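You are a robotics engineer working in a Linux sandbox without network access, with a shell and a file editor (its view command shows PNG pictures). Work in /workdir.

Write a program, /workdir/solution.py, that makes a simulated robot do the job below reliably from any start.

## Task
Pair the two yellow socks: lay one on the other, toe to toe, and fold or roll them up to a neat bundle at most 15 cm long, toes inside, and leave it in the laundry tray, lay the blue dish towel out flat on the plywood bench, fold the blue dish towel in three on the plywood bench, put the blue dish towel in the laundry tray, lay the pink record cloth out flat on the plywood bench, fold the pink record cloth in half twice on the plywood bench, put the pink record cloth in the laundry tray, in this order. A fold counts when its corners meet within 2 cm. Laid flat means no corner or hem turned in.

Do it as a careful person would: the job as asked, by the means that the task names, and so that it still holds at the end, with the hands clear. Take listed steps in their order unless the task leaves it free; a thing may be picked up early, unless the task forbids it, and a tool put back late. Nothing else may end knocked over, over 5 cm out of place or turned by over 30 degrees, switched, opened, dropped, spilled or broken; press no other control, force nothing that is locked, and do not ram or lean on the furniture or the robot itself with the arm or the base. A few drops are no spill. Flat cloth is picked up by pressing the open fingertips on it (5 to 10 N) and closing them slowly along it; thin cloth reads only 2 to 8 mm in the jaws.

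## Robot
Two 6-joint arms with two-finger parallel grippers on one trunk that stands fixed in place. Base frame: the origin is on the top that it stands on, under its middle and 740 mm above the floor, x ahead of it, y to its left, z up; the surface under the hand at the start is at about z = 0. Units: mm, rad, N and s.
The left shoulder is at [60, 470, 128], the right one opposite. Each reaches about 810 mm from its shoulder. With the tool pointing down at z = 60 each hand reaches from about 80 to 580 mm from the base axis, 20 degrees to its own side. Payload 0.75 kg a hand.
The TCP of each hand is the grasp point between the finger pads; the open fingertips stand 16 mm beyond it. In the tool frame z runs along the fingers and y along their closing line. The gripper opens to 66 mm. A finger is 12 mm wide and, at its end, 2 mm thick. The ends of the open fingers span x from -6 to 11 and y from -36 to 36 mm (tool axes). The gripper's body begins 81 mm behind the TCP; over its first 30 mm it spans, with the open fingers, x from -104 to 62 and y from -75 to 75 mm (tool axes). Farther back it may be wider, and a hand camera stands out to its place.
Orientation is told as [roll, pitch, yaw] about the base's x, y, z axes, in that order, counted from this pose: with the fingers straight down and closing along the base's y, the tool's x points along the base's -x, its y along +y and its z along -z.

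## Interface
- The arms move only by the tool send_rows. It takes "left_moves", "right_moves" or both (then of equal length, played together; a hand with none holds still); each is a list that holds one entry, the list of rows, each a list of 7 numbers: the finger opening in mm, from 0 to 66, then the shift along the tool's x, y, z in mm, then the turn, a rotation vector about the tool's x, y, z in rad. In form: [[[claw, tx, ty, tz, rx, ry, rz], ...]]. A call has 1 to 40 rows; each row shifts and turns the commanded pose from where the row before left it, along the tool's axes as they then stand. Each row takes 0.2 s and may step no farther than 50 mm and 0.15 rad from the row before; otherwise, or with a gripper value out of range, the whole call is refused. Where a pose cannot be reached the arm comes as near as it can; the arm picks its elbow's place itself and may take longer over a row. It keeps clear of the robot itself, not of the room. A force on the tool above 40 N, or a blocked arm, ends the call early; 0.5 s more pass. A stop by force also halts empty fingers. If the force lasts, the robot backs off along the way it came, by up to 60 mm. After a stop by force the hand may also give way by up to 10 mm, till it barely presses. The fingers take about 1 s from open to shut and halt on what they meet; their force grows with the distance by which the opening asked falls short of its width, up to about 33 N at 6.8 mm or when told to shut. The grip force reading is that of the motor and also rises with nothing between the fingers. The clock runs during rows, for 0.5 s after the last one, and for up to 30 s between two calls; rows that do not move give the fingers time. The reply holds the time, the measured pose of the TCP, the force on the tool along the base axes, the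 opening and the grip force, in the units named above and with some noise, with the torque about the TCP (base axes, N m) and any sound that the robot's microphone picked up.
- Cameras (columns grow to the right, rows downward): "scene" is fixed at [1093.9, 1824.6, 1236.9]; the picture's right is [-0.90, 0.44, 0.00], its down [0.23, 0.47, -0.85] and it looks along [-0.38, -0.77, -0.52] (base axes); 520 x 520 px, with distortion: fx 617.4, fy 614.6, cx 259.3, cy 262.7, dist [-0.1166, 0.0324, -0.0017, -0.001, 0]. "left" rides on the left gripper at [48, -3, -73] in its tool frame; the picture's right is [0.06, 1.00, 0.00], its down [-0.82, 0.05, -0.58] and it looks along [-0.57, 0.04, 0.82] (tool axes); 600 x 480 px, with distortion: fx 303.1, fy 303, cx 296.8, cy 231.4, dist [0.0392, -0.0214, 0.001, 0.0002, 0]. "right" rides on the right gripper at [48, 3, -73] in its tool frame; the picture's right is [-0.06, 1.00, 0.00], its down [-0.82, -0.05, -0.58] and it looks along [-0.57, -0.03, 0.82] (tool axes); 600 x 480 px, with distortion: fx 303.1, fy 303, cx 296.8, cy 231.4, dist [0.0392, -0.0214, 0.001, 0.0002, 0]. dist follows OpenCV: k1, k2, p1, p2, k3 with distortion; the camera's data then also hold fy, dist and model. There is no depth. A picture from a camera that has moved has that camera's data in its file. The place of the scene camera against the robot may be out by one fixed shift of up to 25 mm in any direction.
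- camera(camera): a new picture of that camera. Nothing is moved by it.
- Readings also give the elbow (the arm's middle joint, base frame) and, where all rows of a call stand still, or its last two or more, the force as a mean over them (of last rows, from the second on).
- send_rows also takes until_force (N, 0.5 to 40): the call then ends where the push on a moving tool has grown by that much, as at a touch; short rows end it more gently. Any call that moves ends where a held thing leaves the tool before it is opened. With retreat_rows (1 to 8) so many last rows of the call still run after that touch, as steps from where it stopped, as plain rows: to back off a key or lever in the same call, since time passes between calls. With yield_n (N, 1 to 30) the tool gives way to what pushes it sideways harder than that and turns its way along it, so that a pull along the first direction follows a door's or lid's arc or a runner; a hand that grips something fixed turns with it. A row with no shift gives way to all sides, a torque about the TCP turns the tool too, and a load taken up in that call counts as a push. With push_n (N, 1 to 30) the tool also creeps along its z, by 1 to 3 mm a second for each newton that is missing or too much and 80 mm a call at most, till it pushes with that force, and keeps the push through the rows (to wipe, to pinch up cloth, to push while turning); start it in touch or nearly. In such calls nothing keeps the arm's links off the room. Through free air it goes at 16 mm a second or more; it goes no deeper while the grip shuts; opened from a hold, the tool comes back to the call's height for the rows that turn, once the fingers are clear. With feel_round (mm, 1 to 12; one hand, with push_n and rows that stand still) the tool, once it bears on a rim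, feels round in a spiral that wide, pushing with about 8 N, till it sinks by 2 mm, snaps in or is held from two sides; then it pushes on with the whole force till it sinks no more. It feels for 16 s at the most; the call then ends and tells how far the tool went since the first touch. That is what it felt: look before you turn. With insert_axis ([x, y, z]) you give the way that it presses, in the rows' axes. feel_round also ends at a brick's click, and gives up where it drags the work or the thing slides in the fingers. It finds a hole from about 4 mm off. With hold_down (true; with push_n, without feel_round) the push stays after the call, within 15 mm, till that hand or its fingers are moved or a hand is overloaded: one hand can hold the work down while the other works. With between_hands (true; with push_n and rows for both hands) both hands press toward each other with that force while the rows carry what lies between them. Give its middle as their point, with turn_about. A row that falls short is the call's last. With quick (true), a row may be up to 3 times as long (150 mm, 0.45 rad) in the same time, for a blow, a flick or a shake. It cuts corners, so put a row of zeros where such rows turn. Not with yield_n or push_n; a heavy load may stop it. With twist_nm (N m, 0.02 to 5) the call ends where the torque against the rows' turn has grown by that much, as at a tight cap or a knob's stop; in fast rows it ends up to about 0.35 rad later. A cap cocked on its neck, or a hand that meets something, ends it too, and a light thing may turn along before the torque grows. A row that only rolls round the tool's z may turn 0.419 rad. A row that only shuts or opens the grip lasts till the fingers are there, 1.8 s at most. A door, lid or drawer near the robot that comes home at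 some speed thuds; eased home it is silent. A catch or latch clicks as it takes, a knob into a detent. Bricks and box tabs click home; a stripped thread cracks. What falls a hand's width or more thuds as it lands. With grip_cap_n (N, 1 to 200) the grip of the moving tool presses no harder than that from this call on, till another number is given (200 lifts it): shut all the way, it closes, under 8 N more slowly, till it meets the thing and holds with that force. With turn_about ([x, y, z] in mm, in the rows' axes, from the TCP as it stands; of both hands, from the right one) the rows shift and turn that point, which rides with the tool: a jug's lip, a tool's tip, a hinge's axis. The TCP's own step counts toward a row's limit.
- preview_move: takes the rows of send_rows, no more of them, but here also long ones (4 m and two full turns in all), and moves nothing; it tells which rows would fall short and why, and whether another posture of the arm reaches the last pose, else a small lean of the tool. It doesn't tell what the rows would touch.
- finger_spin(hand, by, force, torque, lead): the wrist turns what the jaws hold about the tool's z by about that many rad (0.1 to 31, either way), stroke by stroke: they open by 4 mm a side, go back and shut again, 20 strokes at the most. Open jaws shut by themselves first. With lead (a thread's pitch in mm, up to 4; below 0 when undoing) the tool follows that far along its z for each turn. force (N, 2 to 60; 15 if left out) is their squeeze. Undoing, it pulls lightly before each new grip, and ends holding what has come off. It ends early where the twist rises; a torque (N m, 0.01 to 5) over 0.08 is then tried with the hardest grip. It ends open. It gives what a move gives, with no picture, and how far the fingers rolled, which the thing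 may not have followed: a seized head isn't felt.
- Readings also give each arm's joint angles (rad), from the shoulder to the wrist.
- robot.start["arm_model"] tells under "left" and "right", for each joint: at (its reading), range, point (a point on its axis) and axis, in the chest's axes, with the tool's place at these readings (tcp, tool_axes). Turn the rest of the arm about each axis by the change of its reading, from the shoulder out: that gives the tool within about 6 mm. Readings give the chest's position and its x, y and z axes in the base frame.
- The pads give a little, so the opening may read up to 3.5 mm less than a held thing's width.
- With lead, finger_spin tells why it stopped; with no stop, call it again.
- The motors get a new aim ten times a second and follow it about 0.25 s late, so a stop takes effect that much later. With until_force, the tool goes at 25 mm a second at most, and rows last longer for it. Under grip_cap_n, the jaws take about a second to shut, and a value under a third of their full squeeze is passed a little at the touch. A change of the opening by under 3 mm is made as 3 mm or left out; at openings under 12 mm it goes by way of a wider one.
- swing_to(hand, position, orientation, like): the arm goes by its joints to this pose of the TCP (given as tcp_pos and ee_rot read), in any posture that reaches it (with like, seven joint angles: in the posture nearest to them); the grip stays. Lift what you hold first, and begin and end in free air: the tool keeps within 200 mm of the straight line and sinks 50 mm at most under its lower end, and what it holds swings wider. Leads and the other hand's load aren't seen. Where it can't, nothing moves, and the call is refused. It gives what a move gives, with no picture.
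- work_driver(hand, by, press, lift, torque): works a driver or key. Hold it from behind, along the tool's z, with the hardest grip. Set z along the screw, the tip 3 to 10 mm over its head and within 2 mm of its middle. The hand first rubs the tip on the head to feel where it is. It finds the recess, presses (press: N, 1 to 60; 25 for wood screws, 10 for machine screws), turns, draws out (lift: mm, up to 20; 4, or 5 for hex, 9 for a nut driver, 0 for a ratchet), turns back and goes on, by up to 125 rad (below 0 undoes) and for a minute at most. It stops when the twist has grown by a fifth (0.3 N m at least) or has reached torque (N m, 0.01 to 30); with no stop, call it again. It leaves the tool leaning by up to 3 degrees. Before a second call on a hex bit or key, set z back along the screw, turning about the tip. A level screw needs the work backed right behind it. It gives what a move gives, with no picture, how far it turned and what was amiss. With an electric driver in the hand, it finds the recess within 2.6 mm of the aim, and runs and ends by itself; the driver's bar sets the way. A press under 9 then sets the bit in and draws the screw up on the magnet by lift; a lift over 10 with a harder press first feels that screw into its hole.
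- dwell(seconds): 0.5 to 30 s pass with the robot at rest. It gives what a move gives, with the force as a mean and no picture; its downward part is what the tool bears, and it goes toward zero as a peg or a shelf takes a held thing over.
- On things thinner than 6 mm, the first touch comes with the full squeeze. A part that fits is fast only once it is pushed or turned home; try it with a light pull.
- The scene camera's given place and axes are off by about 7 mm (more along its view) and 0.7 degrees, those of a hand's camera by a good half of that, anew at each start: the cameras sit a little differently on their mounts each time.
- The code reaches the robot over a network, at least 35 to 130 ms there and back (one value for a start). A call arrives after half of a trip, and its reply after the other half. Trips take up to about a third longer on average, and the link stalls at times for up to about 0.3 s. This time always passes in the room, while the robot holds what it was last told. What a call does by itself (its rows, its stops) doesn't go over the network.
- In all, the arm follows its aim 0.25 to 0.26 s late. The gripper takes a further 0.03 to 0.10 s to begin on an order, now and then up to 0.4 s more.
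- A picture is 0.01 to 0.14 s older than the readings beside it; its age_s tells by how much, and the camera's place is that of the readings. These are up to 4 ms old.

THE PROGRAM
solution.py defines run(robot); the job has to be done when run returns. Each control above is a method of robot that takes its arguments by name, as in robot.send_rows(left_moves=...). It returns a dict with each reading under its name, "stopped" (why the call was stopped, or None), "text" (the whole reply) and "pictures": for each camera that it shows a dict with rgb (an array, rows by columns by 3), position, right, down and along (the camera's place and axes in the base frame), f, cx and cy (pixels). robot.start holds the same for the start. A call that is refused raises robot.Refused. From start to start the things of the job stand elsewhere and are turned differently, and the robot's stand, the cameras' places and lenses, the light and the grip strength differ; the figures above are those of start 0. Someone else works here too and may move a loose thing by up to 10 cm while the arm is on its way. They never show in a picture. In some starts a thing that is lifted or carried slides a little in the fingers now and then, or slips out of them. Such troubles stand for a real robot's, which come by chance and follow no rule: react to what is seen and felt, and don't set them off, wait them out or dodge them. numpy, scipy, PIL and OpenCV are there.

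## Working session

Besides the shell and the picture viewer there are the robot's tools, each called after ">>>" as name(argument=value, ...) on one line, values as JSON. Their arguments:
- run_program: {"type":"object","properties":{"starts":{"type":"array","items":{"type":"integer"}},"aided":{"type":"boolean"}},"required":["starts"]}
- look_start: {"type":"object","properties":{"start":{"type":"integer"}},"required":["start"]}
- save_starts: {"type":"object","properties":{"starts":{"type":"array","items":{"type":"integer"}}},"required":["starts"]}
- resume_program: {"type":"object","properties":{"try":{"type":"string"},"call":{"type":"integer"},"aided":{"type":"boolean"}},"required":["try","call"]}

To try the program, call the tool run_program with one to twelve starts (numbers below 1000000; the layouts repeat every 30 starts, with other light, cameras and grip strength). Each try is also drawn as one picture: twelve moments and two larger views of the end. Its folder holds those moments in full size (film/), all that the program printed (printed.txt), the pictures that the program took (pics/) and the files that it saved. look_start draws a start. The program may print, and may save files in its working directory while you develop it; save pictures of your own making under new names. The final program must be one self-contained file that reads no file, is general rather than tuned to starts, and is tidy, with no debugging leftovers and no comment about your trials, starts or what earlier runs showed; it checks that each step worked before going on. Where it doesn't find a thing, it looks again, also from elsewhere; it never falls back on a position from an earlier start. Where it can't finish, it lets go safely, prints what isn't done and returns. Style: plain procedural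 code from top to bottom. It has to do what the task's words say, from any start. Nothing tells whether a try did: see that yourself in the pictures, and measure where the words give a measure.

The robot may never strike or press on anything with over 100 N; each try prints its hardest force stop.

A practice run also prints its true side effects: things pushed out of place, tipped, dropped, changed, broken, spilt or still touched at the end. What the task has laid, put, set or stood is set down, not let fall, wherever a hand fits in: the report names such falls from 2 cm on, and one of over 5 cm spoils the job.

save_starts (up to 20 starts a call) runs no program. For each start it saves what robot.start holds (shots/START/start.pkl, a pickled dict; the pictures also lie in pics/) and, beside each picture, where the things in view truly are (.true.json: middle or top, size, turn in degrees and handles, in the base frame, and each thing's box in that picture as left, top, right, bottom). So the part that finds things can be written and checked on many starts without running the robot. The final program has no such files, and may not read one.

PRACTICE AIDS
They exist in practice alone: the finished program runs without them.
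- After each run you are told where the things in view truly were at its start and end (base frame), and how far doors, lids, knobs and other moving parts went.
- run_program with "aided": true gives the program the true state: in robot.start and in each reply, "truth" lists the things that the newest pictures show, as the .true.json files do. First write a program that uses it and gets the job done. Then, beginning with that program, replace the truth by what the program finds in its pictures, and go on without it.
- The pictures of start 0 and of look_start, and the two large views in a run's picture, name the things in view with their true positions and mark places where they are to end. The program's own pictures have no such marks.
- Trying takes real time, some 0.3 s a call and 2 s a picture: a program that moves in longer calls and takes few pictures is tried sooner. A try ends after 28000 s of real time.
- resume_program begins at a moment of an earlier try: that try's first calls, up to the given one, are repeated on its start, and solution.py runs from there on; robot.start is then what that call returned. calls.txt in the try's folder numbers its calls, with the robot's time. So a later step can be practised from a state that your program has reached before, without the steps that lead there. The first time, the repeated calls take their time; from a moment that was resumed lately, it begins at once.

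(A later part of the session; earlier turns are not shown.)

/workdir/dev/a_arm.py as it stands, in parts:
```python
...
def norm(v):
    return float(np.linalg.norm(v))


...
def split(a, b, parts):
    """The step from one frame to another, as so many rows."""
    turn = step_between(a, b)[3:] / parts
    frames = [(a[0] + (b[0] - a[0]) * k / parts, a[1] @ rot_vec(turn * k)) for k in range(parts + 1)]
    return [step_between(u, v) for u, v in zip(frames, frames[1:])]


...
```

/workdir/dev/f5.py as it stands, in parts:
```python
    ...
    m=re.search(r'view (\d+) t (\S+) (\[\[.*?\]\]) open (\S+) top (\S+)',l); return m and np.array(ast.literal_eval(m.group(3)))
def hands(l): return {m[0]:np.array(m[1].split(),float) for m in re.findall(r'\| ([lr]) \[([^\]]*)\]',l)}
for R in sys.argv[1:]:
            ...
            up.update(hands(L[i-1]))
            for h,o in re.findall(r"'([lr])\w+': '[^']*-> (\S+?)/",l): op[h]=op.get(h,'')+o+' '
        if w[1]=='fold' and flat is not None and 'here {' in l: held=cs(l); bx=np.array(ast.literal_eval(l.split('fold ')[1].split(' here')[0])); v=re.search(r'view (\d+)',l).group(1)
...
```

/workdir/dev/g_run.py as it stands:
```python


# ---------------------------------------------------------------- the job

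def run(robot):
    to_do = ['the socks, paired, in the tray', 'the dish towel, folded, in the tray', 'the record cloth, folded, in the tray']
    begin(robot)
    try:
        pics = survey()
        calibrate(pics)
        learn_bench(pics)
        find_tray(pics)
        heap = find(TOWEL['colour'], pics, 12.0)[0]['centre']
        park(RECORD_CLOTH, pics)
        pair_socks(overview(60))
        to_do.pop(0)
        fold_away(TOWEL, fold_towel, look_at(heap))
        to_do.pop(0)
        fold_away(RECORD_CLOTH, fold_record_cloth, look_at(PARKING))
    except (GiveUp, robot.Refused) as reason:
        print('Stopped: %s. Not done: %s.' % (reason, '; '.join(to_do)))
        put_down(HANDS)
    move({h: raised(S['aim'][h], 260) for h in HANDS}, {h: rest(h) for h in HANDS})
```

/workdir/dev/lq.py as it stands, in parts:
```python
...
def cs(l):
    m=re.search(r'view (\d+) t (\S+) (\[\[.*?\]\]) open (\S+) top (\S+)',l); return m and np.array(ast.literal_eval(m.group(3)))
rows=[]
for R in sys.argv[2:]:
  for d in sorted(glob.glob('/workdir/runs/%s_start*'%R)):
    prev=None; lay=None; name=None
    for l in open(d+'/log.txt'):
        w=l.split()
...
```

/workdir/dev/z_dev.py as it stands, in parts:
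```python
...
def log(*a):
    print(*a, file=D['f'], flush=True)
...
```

View /workdir/pics/v.png

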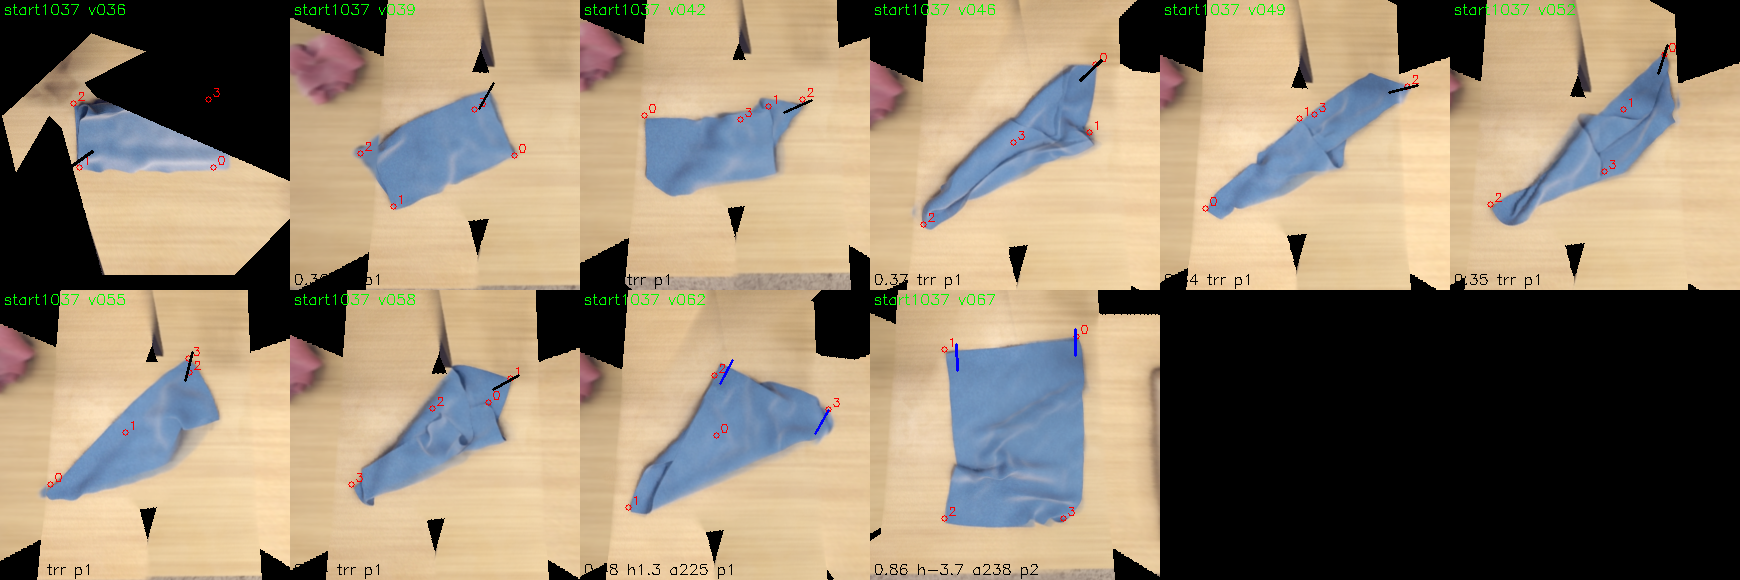

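```bash
cd /workdir/dev; cat > t5.py <<'E'
"""t5.py RUN: ridge pinches of the towel: aim, distance of the top hem when held, outcome"""
import re,glob,sys,numpy as np,ast
def cs(l):
    m=re.search(r'view (\d+) t (\S+) (\[\[.*?\]\]) open (\S+) top (\S+)',l); return m and np.array(ast.literal_eval(m.group(3)))
def hands(l): return {m[0]:np.array(m[1].split(),float) for m in re.findall(r'\| ([lr]) \[([^\]]*)\]',l)}
for R in sys.argv[1:]:
  for d in sorted(glob.glob('/workdir/runs/%s_start*'%R),key=lambda d:int(d.split('start')[1])):
    L=open(d+'/log.txt').read().split('\n'); flat=None
    for i,l in enumerate(L):
        w=l.split()
        if not l.startswith('RES'): continue
        if w[1] in('skew','flatten'): flat=cs(l); pr={}; up={}; op={}; held=None; dn=None
        if w[1]=='pinch' and w[2]=='44.0' and flat is not None:
            for h,p in hands(L[i-2]).items(): pr.setdefault(h,p)
            up.update(hands(L[i-1]))
            for h,o in re.findall(r"'([lr])\w+': '[^']*-> (\S+?)/",l): op[h]=op.get(h,'')+o+' '
        if w[1]=='fold' and flat is not None and 'here {' in l: held=cs(l); bx=np.array(ast.literal_eval(l.split('fold ')[1].split(' here')[0])); v=re.search(r'view (\d+)',l).group(1)
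        if w[1]=='down' and flat is not None and held is not None: dn=hands(L[i-1])
        if w[1]=='size' and flat is not None and held is not None:
            c0=flat; c=cs(l); flat=None
            if max(np.linalg.norm(a-b) for a in c0 for b in c0)<420 or len(pr)<2 or len(up)<2 or not dn: continue
            m=c0.mean(0); o=[]; way=np.sign(bx[2,0]-bx[0,0]); sides=np.array(ast.literal_eval(l.split('sides ')[1].split(' off')[0]))
            for k,h in enumerate('lr'):
                a,b=[[j for j in range(4) if ((c0[j,0]-m[0])*way>0)==lead and (c0[j,1]>m[1])==(h=='l')][0] for lead in (0,1)]
                ax=(c0[b]-c0[a])[:2]; ax=ax/np.linalg.norm(ax); nx=np.array([-ax[1],ax[0]])
                o.append('%s aim %3.0f/%3.0f z%2d op %-4s held %3.0f slid%+3.0f put%+3.0f-> w %3.0f hems %3.0f dy%+3.0f'%(h,(pr[h][:2]-c0[a,:2])@ax,403-(c0[b,:2]-pr[h][:2])@ax,c0[a,2],op[h],(up[h][:2]-held[a,:2])@ax,(c[b,:2]-c0[b,:2])@ax,(dn[h][:2]-c[b,:2])@ax,sides[0][1-k],(c[b,:2]-c[a,:2])@ax,(c[b,:2]-c[a,:2])@nx))
            print(d.split('/')[-1].replace('_start',':'),v,'A' if way>0 else 'T',' | '.join(o))
E
python3 t5.py 040 041 042 043
```

```text
041:211 33 A l aim 139/136 z11 op 2.3  held 116 slid -2 put-18-> w 141 hems 135 dy+13 | r aim 144/131 z 1 op 2.5  held 121 slid +6 put-22-> w 140 hems 143 dy +4
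041:211 64 A l aim 142/155 z 1 op 2.5  held 120 slid +7 put-10-> w 138 hems 136 dy +5 | r aim 143/142 z 1 op 2.5  held 119 slid +6 put-13-> w 139 hems 133 dy +0
041:215 43 A l aim 139/135 z 9 op 2.2  held 118 slid +1 put-13-> w 138 hems 137 dy -1 | r aim 140/137 z 4 op 2.2  held 118 slid -1 put-17-> w 141 hems 140 dy -8
041:223 34 A l aim 140/135 z 7 op 2.2  held 117 slid +0 put-14-> w 137 hems 135 dy -2 | r aim 146/143 z 1 op 2.4  held 121 slid -5 put -5-> w 136 hems 136 dy -7
041:227 32 A l aim 138/130 z 1 op 2.2  held 116 slid +6 put-17-> w 134 hems 137 dy -1 | r aim 139/128 z 1 op 2.5  held 120 slid -5 put-11-> w 139 hems 139 dy-12
042:241 74 T l aim 130/115 z 1 op 2.2  held 112 slid -1 put-24-> w 135 hems 138 dy-16 | r aim 125/114 z 1 op 2.2  held  99 slid +9 put-31-> w 135 hems 117 dy-20
042:243 65 T l aim 142/135 z 7 op 2.4  held 112 slid+15 put-30-> w 132 hems 138 dy +7 | r aim 128/125 z16 op 0.0 2.6  held  95 slid -6 put-10-> w 142 hems 105 dy +8
042:245 33 T l aim 129/127 z15 op 2.1  held 113 slid+28 put-44-> w 158 hems 164 dy -5 | r aim 133/131 z 4 op 1.8  held 114 slid +9 put-30-> w 136 hems 142 dy -6
042:245 67 T l aim 111/149 z20 op 0.0 2.4  held  82 slid+11 put-14-> w 128 hems  85 dy -3 | r aim 128/133 z 8 op 2.8  held 105 slid -7 put-24-> w 139 hems 138 dy+10
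042:253 55 T l aim 127/122 z14 op 2.3  held 106 slid+26 put-52-> w 161 hems 161 dy -4 | r aim 131/120 z 6 op 2.3  held 110 slid+31 put-54-> w 165 hems 171 dy -2
042:257 30 T l aim 135/124 z 3 op 2.3  held 114 slid +5 put-27-> w 135 hems 136 dy-27 | r aim 130/119 z 6 op 2.6  held  98 slid+29 put-53-> w 133 hems 112 dy-21
042:257 51 T l aim 130/127 z17 op 2.3  held 108 slid+29 put-49-> w 160 hems 165 dy -4 | r aim 123/118 z 1 op 0.0 1.8  held  96 slid +9 put-34-> w 144 hems 133 dy -5
042:257 77 T l aim 133/132 z 6 op 1.8  held 116 slid -6 put-12-> w 138 hems 136 dy -2 | r aim 126/124 z13 op 2.3  held 112 slid -0 put-25-> w 141 hems 138 dy +4
042:265 35 T l aim 122/127 z17 op 2.4  held 108 slid+27 put-44-> w 166 hems 161 dy-11 | r aim 130/130 z 8 op 2.4  held 115 slid+37 put-54-> w 164 hems 167 dy-10
042:265 54 T l aim 124/120 z19 op 2.0  held 111 slid +4 put-20-> w 137 hems 135 dy-14 | r aim 132/126 z 5 op 2.4  held 112 slid+12 put-27-> w 137 hems 134 dy -7
043:1021 36 T l aim 130/124 z14 op 2.5  held 104 slid +3 put-31-> w 147 hems 106 dy -6 | r aim 139/125 z 3 op 2.5  held 119 slid-18 put -2-> w 140 hems 112 dy +1
043:1023 58 T l aim 141/146 z 9 op 0.0 2.5  held 117 slid -2 put +0-> w 136 hems 117 dy+11 | r aim 137/131 z11 op 2.5  held 111 slid +4 put-19-> w 135 hems 136 dy +4
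043:1025 29 T l aim 133/133 z 1 op 2.0  held 115 slid-10 put -7-> w 128 hems 121 dy -2 | r aim 133/129 z 1 op 2.0  held 110 slid+15 put-40-> w 147 hems 152 dy +2
043:1025 69 T l aim 125/137 z16 op 2.3  held 101 slid +1 put-17-> w 137 hems 126 dy -2 | r aim 130/127 z 1 op 2.3  held 113 slid -1 put-22-> w 136 hems 137 dy +1
043:1033 37 T l aim 136/129 z 4 op 1.6  held 111 slid -8 put-17-> w 151 hems 130 dy-10 | r aim 139/131 z10 op 1.2  held 127 slid+67 put-92-> w 177 hems 178 dy-21
043:1033 73 T l aim 140/131 z 3 op 1.6  held 114 slid-13 put -7-> w 132 hems 112 dy+11 | r aim 136/125 z 4 op 2.4  held 127 slid -8 put-18-> w 147 hems 137 dy+15
043:1037 31 T l aim 137/137 z 2 op 2.5  held 128 slid -2 put-18-> w 147 hems 137 dy -1 | r aim 137/130 z 1 op 2.2  held 113 slid -3 put-18-> w 133 hems 127 dy +2
043:1045 55 T l aim 125/124 z19 op 2.6  held  99 slid+26 put-56-> w 133 hems 100 dy -0 | r aim 130/121 z 8 op 2.2  held 109 slid -6 put-17-> w 128 hems 116 dy+11
```

```bash
cd /workdir/dev; wc -l a_arm.py b_cam.py d_see.py c_hand.py e_cloth.py f_sock.py g_run.py; cat c_hand.py
```

```text
  287 a_arm.py
  139 b_cam.py
  252 d_see.py
  538 c_hand.py
  449 e_cloth.py
  254 f_sock.py
   23 g_run.py
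 1942 total


# ---------------------------------------------------------------- going places and looking

SURVEY = [(0.15, -0.15, 1.45, 0, 1.85, 0.15), (0.2, -0.5, 2.0, 0, 1.2, -0.3), (0.7, 0.1, 1.5, 0, 1.55, 0.6),
          (0.5, 0.1, 0.9, 0, 2.1, -0.8), (0.85, 0.15, 0.65, 0, 2.05, 0), (0.6, 0.35, 0.9, 0, 1.9, 0.9),
          (0.6, 0.12, 0.92, 0.7, 1.87, 0.98)]
FAST, REACH = 480, 715


def other(hand):
    return HANDS[1 - HANDS.index(hand)]


def posture(hand, q):
    """The pose for joint angles of the right arm, mirrored for the left."""
    return pose_of(hand, *forward(hand, q * mirror(hand)))


def rest(hand):
    return pose((270, SIDE[hand] * 440), 260, -SIDE[hand] * 0.3)


def travel(goals, opening=OPEN):
    """Takes empty hands up and over to their poses, another hand out of the way; returns whether they got there."""
    goals = dict(goals)
    for hand in HANDS:
        if hand not in goals and norm(S['aim'][hand][:2] - goals[other(hand)][:2]) < 420:
            goals[hand] = rest(hand)
    for attempt in range(4):
        up = {h: raised(S['aim'][h], 110) for h in goals if S['aim'][h][2] < 100 and norm((S['aim'][h] - goals[h])[:2]) > 60}
        legs = [{**up, 'speed': 350}] if up else []
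        if attempt > 1:
            legs.append({h: rest(h) for h in HANDS})
        if move(*legs, {**goals, 'grip': dict.fromkeys(goals, opening), 'speed': FAST}, {'rows': 1}):
            return True
    log('RES travel failed', goals)  #DEV
    return False


def look(goals):
    travel(goals)
    pics = [snap(h) for h in goals]
    keep('look', pics)  #DEV
    return pics


def survey():
    """Pictures of the whole bench, from poses that differ enough to calibrate on."""
    pics = []
    for q in SURVEY:
        travel({h: posture(h, q) for h in HANDS})
        pics += [snap(h) for h in HANDS]
    return pics


def overview(y=0.0):
    """Pictures of a strip of the bench, 40 cm wide and from front to back."""
    return look({h: pose((370, y + SIDE[h] * 215), 340, -SIDE[h] * np.pi / 2, (0.08, -SIDE[h] * 0.17)) for h in HANDS})


def look_at(xy):
    """A picture of a place from above, by the nearer hand."""
    hand = min(HANDS, key=lambda h: distance(h, xy))
    out = bearing(hand, xy)
    xy = S['shoulder'][hand][:2] + np.clip(distance(hand, xy), 260, 800) * heading(out)
    for lean in np.arange(0, 1.3, 0.05):
        goal = pose(xy - (35 + 320 * np.sin(lean)) * heading(out), 320 * np.cos(lean), out, lean * heading(out))
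        goal[0] = max(goal[0], 170)
        if motor_angles(hand, goal) is not None:
            break
    return look({hand: goal})


def find(colour, pics, height=2.0, most=1):
    """The largest patches of a colour; takes more pictures till they are found and seen all round."""
    for attempt in range(6):
        found = patches(pics, colour, height)[:most]
        if not found or found[0]['area'] < 6000:
            pics = survey()
            continue
        hidden = [(s['line'][~s['seen']], s['centre']) for s in found if (~s['seen']).sum() > 8]
        if not hidden or attempt > 3:
            keep('find', pics)  #DEV
            return found
        points, centre = hidden[0]
        first = points[np.random.default_rng(attempt).integers(len(points))]
        place = points[np.linalg.norm(points - first, axis=1) < 120].mean(0)
        pics = pics + look_at(place + 40 * unit(place - centre))
    raise GiveUp('nothing %s is to be seen' % colour)


def tray_pictures():
    """Pictures of both halves of the tray."""
    centre = in_tray(-50, 0)
    if centre[1] < 250:
        return overview(centre[1])
    return [look({'left': pose(centre + vec(0, 55 * way), 360, way * np.pi / 2, (0.12, 0))})[0] for way in (1, -1)]


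def find_tray(pics):
    for attempt in range(3):
        tray = fit_tray(pics)
        if tray:
            S['tray'] = tray
            return
        pics = survey()
    raise GiveUp('the laundry tray is not to be seen')


def move_tray(centre, out):
    """Takes the tray by its left wall and slides it, by way of the far left, till it is seen at a place with its axis along `out`."""
    def wall(centre, out):
        return pose(centre + 14 * out + (TRAY_SIZE[1] / 2 - 2) * across(out), TRAY_RIM - 17 + S['floor']['left'], angle_of(out))
    for attempt in range(5):
        if norm(S['tray']['centre'] - centre) < 25 and S['tray']['out'] @ out > 0.98:
            return
        grip = wall(S['tray']['centre'], S['tray']['out'])
        if travel({'left': raised(grip, 70)}, 40) and move({'left': grip, 'speed': 80}, {'rows': 1}):
            grip[2] += grip[2] - where('left')[2]
            move({'left': grip, 'grip': {'left': 0}, 'rows': 5}, {'rows': 2})
            log('RES wall', state('left'), where('left') - grip)  #DEV
            if holds('left'):
                path = np.maximum(S['tray']['centre'], centre), centre
                move(*[{'left': raised(wall(xy, out), grip[2]), 'speed': 130} for xy in path], {'rows': 2})
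                S['tray'] = dict(S['tray'], centre=S['tray']['centre'] + (where('left') - grip)[:2])
        let_go(['left'], 30)
        find_tray(tray_pictures())
    raise GiveUp('the laundry tray does not go where it should')


def fetch_tray(centre):
    """Slides the tray to a place, and notes where it belongs."""
    find_tray(tray_pictures())
    if 'home' not in S or norm(S['tray']['centre'] - S['home']['centre']) > 35:
        S['home'] = S['tray']
    move_tray(centre, vec(1, 0))


def put_tray_back():
    move_tray(S['home']['centre'], S['home']['out'])


# ---------------------------------------------------------------- where and how to stand on a cloth

# A grip is the place where one fingertip stands on the cloth, and the way from the cloth's edge to that place.
DEPTH, INSET, PIN, RIM_GAP = 35.0, 16.0, 26.0, 24.0


def stance(hand, xy, yaw, lean=(0, 0), facing=0.0):
    """A pose on the bench, in reach, with the closing line level and as nearly square to `yaw` as can be.

    Of the two ways round it takes the one nearer to `facing`, and of `lean` the part that keeps the line level.
    """
    out = bearing(hand, xy)
    xy = S['shoulder'][hand][:2] + np.clip(distance(hand, xy), 150, REACH) * heading(out)
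    spare = (18 + 18 * max(np.sin(out - yaw), 0)) * heading(out)
    for share in np.linspace(1, 0, 11):
        ahead = out + share * wrap(2 * (yaw - out)) / 2
        way, behind = heading(ahead), out + wrap(ahead + np.pi - out)
        turn = behind if np.cos(ahead - facing) < 0 and abs(behind - out) < 2.6 else ahead
        found = within_reach(hand, pose(xy + spare, 0, turn, way * (way @ lean)), way, 1 - 0.25 * share - way @ lean)
        if found is not None:
            break
    else:
        found = pose(xy + spare, 0, out)
    return raised(shifted(found, -spare), TRAY_FLOOR * (beyond_rim(xy, S['tray']) < 0))


def lean_for(gap):
    """How far two hands lean toward each other, so that their bodies stay clear at this distance."""
    return float(np.clip(0.18 + (215 - gap) / 190, 0.18, 0.7))


def stances(grips, turns=None):
    """The poses for grips, such that the hands can go on to turn by so much."""
    poses = {}
    for hand, (at, inward) in grips.items():
        span = grips.get(other(hand), grips[hand])[0] - at
        facing = (bearing(hand, at) - SIDE[hand] - turns[hand]) / 2 if turns else S['aim'][hand][3]
        poses[hand] = stance(hand, at, angle_of(inward) + np.pi / 2, lean_for(norm(span)) * unit(span), facing)
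    return poses


def wrist_gap(grips, turn):
    """How far the two wrists stay apart while they look at these grips."""
    left, right = (backed(p, 300) for p in stances(grips, dict.fromkeys(HANDS, turn)).values())
    return norm((left - right)[:2])


def clears_rim(grip, opening=OPEN):
    gaps = beyond_rim(grip[0] - np.outer([0, opening], grip[1]), S['tray'])
    return gaps.min() > RIM_GAP or gaps.max() < -RIM_GAP


def off_rim(grip, opening=OPEN):
    """The grip, moved deeper into the cloth where a finger would meet the tray's rim; None if that is no help."""
    deeper = [(grip[0] + more * grip[1], grip[1]) for more in range(0, 50, 4)]
    return next((g for g in deeper if clears_rim(g, opening)), None)


def effort(hand, grip):
    """How awkward a grip is for a hand: nought in easy reach, infinite out of reach."""
    at, inward = grip
    if distance(hand, at) > REACH or not clears_rim(grip, 56):
        return np.inf
    p = stance(hand, at, angle_of(inward) + np.pi / 2)
    cramped = max(0, 220 - distance(hand, at)) / 30 + max(0, 150 - at[0]) / 15
    return norm(p[4:]) + 5 * abs(heading(p[3]) @ inward) + cramped


def handier(grip):
    return min(HANDS, key=lambda h: (effort(h, grip) + distance(h, grip[0]) / 1000, distance(h, grip[0])))


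def moved_to(hand, xy, z, turn=0.0):
    """A hand's present pose, moved to a place and turned as far as its wrist allows."""
    out = bearing(hand, xy)
    return pose(xy, z, out + np.clip(S['aim'][hand][3] + turn - out, -2.7, 2.7))


# ---------------------------------------------------------------- pinching and stroking

# A try at a pinch: how much the closing line is tilted, how much farther in it is set, and how hard it is pressed.
TRIES = [(0.0, 0, 7), (0.04, 6, 10), (-0.035, 10, 10)]


def holds(hand):
    return S['grip'][hand] == 0 and S['last'][hand + '_opening'] > 0.4


def press(targets, above, force=7):
    """Sets the fingertips down on their places with a light force; returns False if they met something higher."""
    move({**{h: raised(p, above + S['floor'][h]) for h, p in targets.items()}, 'speed': 300})
    aims = {h: shifted(p, (p - where(h))[:2] - 3 * heading(bearing(h, p))) for h, p in targets.items()}
    depth = {h: S['floor'][h] + targets[h][2] - 2.5 - force / 2 for h in targets}
    for attempt in range(6):
        move({**{h: raised(aims[h], depth[h]) for h in targets}, 'speed': 100}, {'rows': 1})
        light = [h for h in targets if S['last'][h + '_contact_force'][2] < force]
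        if not light:
            break
        for h in light:
            depth[h] -= 4
    heights = {h: where(h)[2] - p[2] for h, p in targets.items()}
    if max(heights.values()) > 27:
        log('RES high', heights)  #DEV
        return False
    S['floor'].update({h: float(np.clip(z, -10, 8)) for h, z in heights.items()})
    return True


def levelled(hand, p):
    """A pose, tilted along its closing line by what the hand has been found to need for both fingertips to touch."""
    return tilted(p, S['roll'][hand] * across(heading(p[3])))


def jaw(pin, way, opening, pile):
    """The pose with one fingertip on a pile of this height at `pin`, and the other on the bench behind it."""
    opening = max(opening, 1.7 * pile, 11 * (pile > 0))
    tilt = np.arcsin(pile / (opening + 1e-9))
    return raised(tilted(shifted(pin, -opening / 2 * np.cos(tilt) * way), tilt * way), pin[2] + pile / 2)


def sweep_up(pins, ways, opening, top, pile, force):
    """Sets one finger of each hand on its pin and sweeps the cloth up against it with the other, along `ways`."""
    starts = {h: jaw(p, ways[h], opening, pile) for h, p in pins.items()}
    above = {h: raised(p, top + 60) for h, p in starts.items()}
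    if not (move({**above, 'grip': dict.fromkeys(pins, opening), 'speed': FAST}) and press(starts, top + 16, force)):
        return False
    info = {h: f"err={(where(h) - starts[h])[:2].round(0)} z={where(h)[2]:.0f} F={S['last'][h + '_contact_force'][2]}" for h in pins}  #DEV
    legs = [{**{h: S['aim'][h] - starts[h] + jaw(p, ways[h], width, pile) for h, p in pins.items()},
             'grip': dict.fromkeys(pins, width)} for width in np.linspace(opening, 0, 7 + int(pile / 3))[1:]]
    lifted = {h: raised(jaw(shifted(p, 15 * ways[h]), ways[h], 0, pile), p[2] + S['floor'][h] + pile + 30) for h, p in pins.items()}
    lift = {**lifted, 'speed': 70}, {'rows': 1}
    if not move(*legs, {'rows': 2}, *lift):
        move({'grip': dict.fromkeys(pins, 0)}, *lift)
    log('RES pinch', opening, force, pile, {h: info[h] + f" -> {state(h)} lean={pins[h][4:]} roll={S['roll'][h]:.3f}" for h in pins})  #DEV
    return True


def pinch(shape, targets, inward, opening, top, pile, tries):
    """Pinches a thing at the targets; a hand that comes up empty makes the next of the tries."""
    closing = {h: across(heading(p[3])) for h, p in targets.items()}
    sense = {h: np.sign(closing[h] @ inward[h]) for h in targets}
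    empty = list(targets)
    for tilt, inset, force in tries:
        trials = {}
        for hand in empty:
            p, along = levelled(hand, targets[hand]), heading(targets[hand][3])
            p = shifted(p, inset * along * np.sign(along @ (shape['centre'] - p[:2])))
            trials[hand] = tilted(p, tilt * sense[hand] * closing[hand])
        if not sweep_up(trials, {h: sense[h] * closing[h] for h in empty}, opening, top, pile, force):
            break
        for hand in filter(holds, empty):
            S['roll'][hand] = float(np.clip(S['roll'][hand] + 0.5 * tilt * sense[hand] * (top == 0), -0.05, 0.05))
        empty = [h for h in targets if not holds(h)]
        if not empty:
            return True
    return False


def sight(shape, poses, grips):
    """By hand, how far a close look along the fingers shows a thing's outline from where it was; None if it has moved."""
    pics = look({h: backed(p, 150) for h, p in poses.items()})
    drifts = {pic['hand']: drift(shape, pic, grips[pic['hand']][0]) for pic in pics}
    S['doubted'] = not S['doubted'] and any(d is None for d in drifts.values())
    if S['doubted']: log('RES doubted')  #DEV
    return None if S['doubted'] else {h: vec(0, 0) if d is None else d for h, d in drifts.items()}


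def take(shape, grips, turns, opening=52, top=0, pile=0.0, tries=TRIES):
    """Looks closely once more and pinches a thing; returns what the look showed if every hand has it, else None.

    `top` is how high it may stand, `pile` how thick its layers are when pressed.
    """
    targets = stances(grips, turns)
    drifts = sight(shape, {h: raised(p, top) for h, p in targets.items()}, grips)
    if drifts:
        targets = {h: shifted(p, drifts[h]) for h, p in targets.items()}
        if pinch(shape, targets, {h: grips[h][1] for h in grips}, opening, top, pile, tries):
            return drifts
        put_down(grips)
    return None


def tilted(p, by):
    return p + np.r_[0, 0, 0, 0, by]


def stroke(grips, top=0):
    """Pins cloth with one finger and opens the other outward over it, which lays a curled hem or corner down."""
    grips = {h: off_rim(grip) for h, grip in grips.items() if off_rim(grip) and distance(h, grip[0]) < REACH}
    starts = {h: tilted(levelled(h, p), -0.03 * grips[h][1]) for h, p in stances(grips).items()}
    if grips and travel({h: raised(p, top + 60) for h, p in starts.items()}, 4) and press(starts, top + 22):
        ends = {h: raised(shifted(S['aim'][h], -31 * grips[h][1]), S['aim'][h][2] + 1) for h in grips}
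        move({**ends, 'grip': dict.fromkeys(grips, OPEN), 'rows': 7}, {'rows': 1},
             {**{h: raised(p, top + 60) for h, p in ends.items()}, 'speed': 150})


def slide(at, turn, goal):
    """Presses the right hand's open fingertips on a folded cloth, turns it and draws it to a place; returns how far it turned."""
    start, done = levelled('right', pose(at, 2, -turn / 2)), 0.0
    if travel({'right': raised(start, 80)}, 58) and press({'right': start}, 28, 5):
        aim = S['aim']['right']
        stations = [at, goal] if abs(turn) > 0.8 else [goal]
        move(*[{'right': levelled('right', pose(xy + aim[:2] - at, aim[2], turn / 2)), 'speed': 130} for xy in stations], {'rows': 1}, push_n=6)
        done = S['aim']['right'][3] - aim[3]
    move({'right': raised(S['aim']['right'], 80), 'speed': 150})
    realign('right')
    return done


def pull_apart(grips, by):
    """Presses a cloth down at two grips and draws them so much farther apart."""
    def gap():
        return norm((where('left') - where('right'))[:2])
    starts = stances(grips)
    if travel({h: raised(p, 70) for h, p in starts.items()}, 12) and press(starts, 22):
        goal = gap() + by
        for attempt in range(3):
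            if goal - gap() > 2:
                move({**{h: shifted(S['aim'][h], (gap() - goal) / 2 * grips[h][1]) for h in HANDS}, 'speed': 25}, {'rows': 1})
        log('RES pulled', round(by), round(gap() - goal))  #DEV
    move({**{h: raised(S['aim'][h], 70) for h in HANDS}, 'speed': 150})


# ---------------------------------------------------------------- carrying and letting go

def carry(*legs):
    """Moves with cloth in the hands; returns False as soon as a hand has lost it or cannot go on."""
    hands = [h for h in HANDS if any(h in leg for leg in legs)]
    for attempt in range(4):
        if not all(holds(h) for h in hands):
            break
        if move(*legs):
            return all(holds(h) for h in hands)
        gaps = [sum(norm(leg[h][:3] - S['aim'][h][:3]) for h in hands if h in leg) or np.inf for leg in legs]
        legs = legs[int(np.argmin(gaps)):]
    log('RES lost', {h: state(h) for h in hands})  #DEV
    return False


def let_go(hands, opening, brush=None):
    """Opens the fingers and draws them off upward, aslant as far as they are tilted along their closing line.

    With a way to `brush` they first pass low over what they held, so that a hem cannot fall back on the cloth.
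    """
    low, above = {}, {}
    for hand in hands:
        p, closing = S['aim'][hand], across(heading(S['aim'][hand][3]))
        aslant = closing * (closing @ p[4:])
        if brush is not None:
            low[hand] = p = tilted(raised(shifted(p, 48 * brush), p[2] + 13), -aslant)
        above[hand] = raised(shifted(p, -55 * aslant * (brush is None)), p[2] + 60)
    for attempt in range(3):
        if move({'grip': dict.fromkeys(hands, opening)}, *[{**low, 'speed': 100}] * bool(low), {**above, 'speed': 200}):
            break


def put_down(hands):
    """Lowers whatever the hands still hold where they are, and lets go."""
    low = {h: raised(S['aim'][h], min(S['aim'][h][2], 45)) for h in hands if holds(h)}
    if low:
        move({**low, 'speed': 150})
    let_go(hands, 50)


def set_down(legs, places, opening, brush=None):
    """Carries cloth along the legs and the last bit down to its places, making up for the sag of the arms, and lets go."""
    if carry(*legs):
        sag = {h: np.r_[(where(h) - S['aim'][h])[:3], 0, 0, 0] for h in places}
        if carry({**{h: raised(p, p[2] + S['floor'][h]) - sag[h] for h, p in places.items()}, 'speed': 100}):
            log('RES down', {h: (where(h) - p)[:3].round(0) for h, p in places.items()})  #DEV
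            if D.get('peek'): peek('down', places); note('laid down', 'pink')  #DEV
            let_go(places, opening, brush)
            return True
    put_down(places)
    return False


def hoist(goals):
    """The legs that take held cloth to the poses, rising first; two hands keep their distance while they turn."""
    legs = []
    for share, rise in ((0.1, 0.45), (0.35, 0.85), (0.68, 1), (1, 1)):
        leg = {h: S['aim'][h] + vec(share, share, rise, share, share, share) * (p - S['aim'][h]) for h, p in goals.items()}
        if len(leg) == 2:
            before, span, after = ((poses['left'] - poses['right'])[:2] for poses in (S['aim'], leg, goals))
            short = (1 - share) * norm(before) + share * norm(after) - norm(span)
            leg = {h: shifted(p, SIDE[h] * short / 2 * unit(span)) for h, p in leg.items()}
        legs.append({**leg, 'speed': 330})
    return legs


def hand_gap():
    return norm((S['aim']['left'] - S['aim']['right'])[:2])


def stretch(most):
    """Draws the hands apart till the cloth between them is taut; returns the distance at which it just is."""
    def apart(by):
        return {h: shifted(S['aim'][h], vec(0, SIDE[h] * by / 2)) for h in HANDS}
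    gap = hand_gap()
    # The first bit takes up the friction of the joints, which would pass for the pull of the cloth.
    move({**apart(14), 'speed': 40})
    f0 = [S['last'][h + '_contact_force'][1] for h in HANDS]  #DEV
    move(apart(max(most - gap, 20)), until_force=5)
    log('RES stretch', round(gap), round(hand_gap()), f0, [S['last'][h + '_contact_force'][1] for h in HANDS], [state(h) for h in HANDS], str(S['last']['stopped'])[:30])  #DEV
    return max(gap, hand_gap() - 20)


def spread(places, run, hang, opening=26, brush=None, glide=0.0):
    """Lets held cloth hang, then lays it out by sinking along `run` to the places, and lets go.

    With a `glide` it first sinks only a little over that distance, so that the hem is swept back as it lands.
    """
    def stage(left, z):
        return {h: raised(shifted(p, -left * unit(run)), p[2] + z) for h, p in places.items()}
    far = norm(run)
    landing = [stage(far + glide - 8, hang + 8), stage(0.85 * far, 0.75 * hang)] if glide else [stage(0.76 * far, 0.93 * hang)]
    legs = [{'rows': 2}, *landing, stage(0.43 * far, (0.5 if glide else 0.6) * hang), stage(35, min(48, 0.35 * hang)), stage(10, 18)]
    return set_down(hoist(stage(far + glide, hang + 35)) + legs, places, opening, brush)


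def leaning_back(hand, p, way):
    """A pose with the fingers pointing back against `way` as far as can be, so that a hem let go falls forward."""
    trials = (tilted(p, -lean * way) for lean in np.arange(0.6, 0, -0.05))
    return next((t for t in trials if motor_angles(hand, raised(t, 40)) is not None and motor_angles(hand, t) is not None), p)


# Paths for a fold: at each share of the way, the height as a share of the flap's length.
LOW_ARC = (0.12, 0.25), (0.36, 0.64), (0.5, 0.7), (0.66, 0.58), (0.95, 0.05)
HIGH_ARC = (0.12, 0.25), (0.36, 0.64), (0.52, 0.74), (0.7, 0.64), (0.87, 0.37), (0.97, 0.06)


def flip(places, opening, arc=LOW_ARC):
    """Folds the held edge over to the places, along a path on which the cloth hangs without pulling."""
    starts = S['aim']
    half = np.mean([norm((places[h] - starts[h])[:2]) for h in places]) / 2
    legs = [{**{h: raised(starts[h] + share * (p - starts[h]), p[2] + 18 + rise * half) for h, p in places.items()}, 'speed': 170}
            for share, rise in arc]
    return set_down(legs, places, opening)


# ---------------------------------------------------------------- taking hold of a heap or a pile

def tip_grip(shape, tip):
    body = GRID[shape['mask']]
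    inward = unit(body[np.linalg.norm(body - tip, axis=1) < 55].mean(0) - tip)
    return tip + (DEPTH + 3) * inward, inward


def middle_grips(shape):
    """Grips round about the middle of a patch."""
    room = ndimage.distance_transform_edt(shape['mask'])
    middle = GRID[np.unravel_index((room - np.linalg.norm(GRID - shape['centre'], axis=-1) / 20).argmax(), room.shape)]
    return [(middle + 25 * heading(a), heading(a)) for a in np.arange(8) * np.pi / 4]


def best_tip(shape, hands, shun=()):
    """The hand and the grip for the tip that juts out most, and lies far from the places to shun."""
    far = np.linalg.norm(shape['line'] - shape['centre'], axis=1)
    corners, options = corners_of(shape), [(-8, grip) for grip in middle_grips(shape)]
    for i in np.nonzero(far == ndimage.maximum_filter1d(far, 31, mode='wrap'))[0]:
        grip = tip_grip(shape, shape['line'][i])
        flaw = min([c['flaw'] for c in corners if norm(c['at'] - shape['line'][i]) < 15] + [8])
        options.append((far[i] / 30 - flaw / 4 + min([norm(grip[0] - p) for p in shun], default=0) / 60, off_rim(grip) or grip))
    others = ndimage.binary_dilation(shape['all'] & ~shape['mask'], iterations=7)
    options = [(effort(hand, grip) + 4 * rank - gain + 5 * others[cell_of(grip[0] - 58 * grip[1])], hand, grip)
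               for gain, grip in options for rank, hand in enumerate(hands)]
    cost, hand, grip = min(options, key=lambda option: option[0])
    if cost == np.inf:
        raise GiveUp('the %s thing lies out of reach' % shape['colour'])
    return hand, grip


def trail(shape, hand, grip, goal, run, hang):
    """Lifts a thing by one grip and draws it out over the bench, the held tip first."""
    way = unit(run)
    turn = wrap(angle_of(-way) - angle_of(grip[1]))
    log('RES trail', hand, grip, goal)  #DEV
    if not (take(shape, {hand: grip}, {hand: turn}, 58, top=30) and spread({hand: moved_to(hand, goal, 8, turn)}, run, hang, 30)):
        return False
    behind = goal - 15 * way, -way
    stroke({hand if effort(hand, behind) < 1 else handier(behind): behind}, 10)
    return True


def end_grip(shape, way, depth):
    """A grip in the middle of the end from which `way` leads into a folded thing, and the length behind it."""
    inward, body = axis_of(shape, way), GRID[shape['mask']]
    along = body @ inward
    middle = body[along < along.min() + 2 * depth].mean(0)
    along = along[np.abs(cross(body - middle, inward)) < 12]
    return (middle + (along.min() + depth - middle @ inward) * inward, inward), np.ptp(along) - depth


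def lies_in_tray(shape):
    return beyond_rim(shape['line'], S['tray']).max() < 6
```

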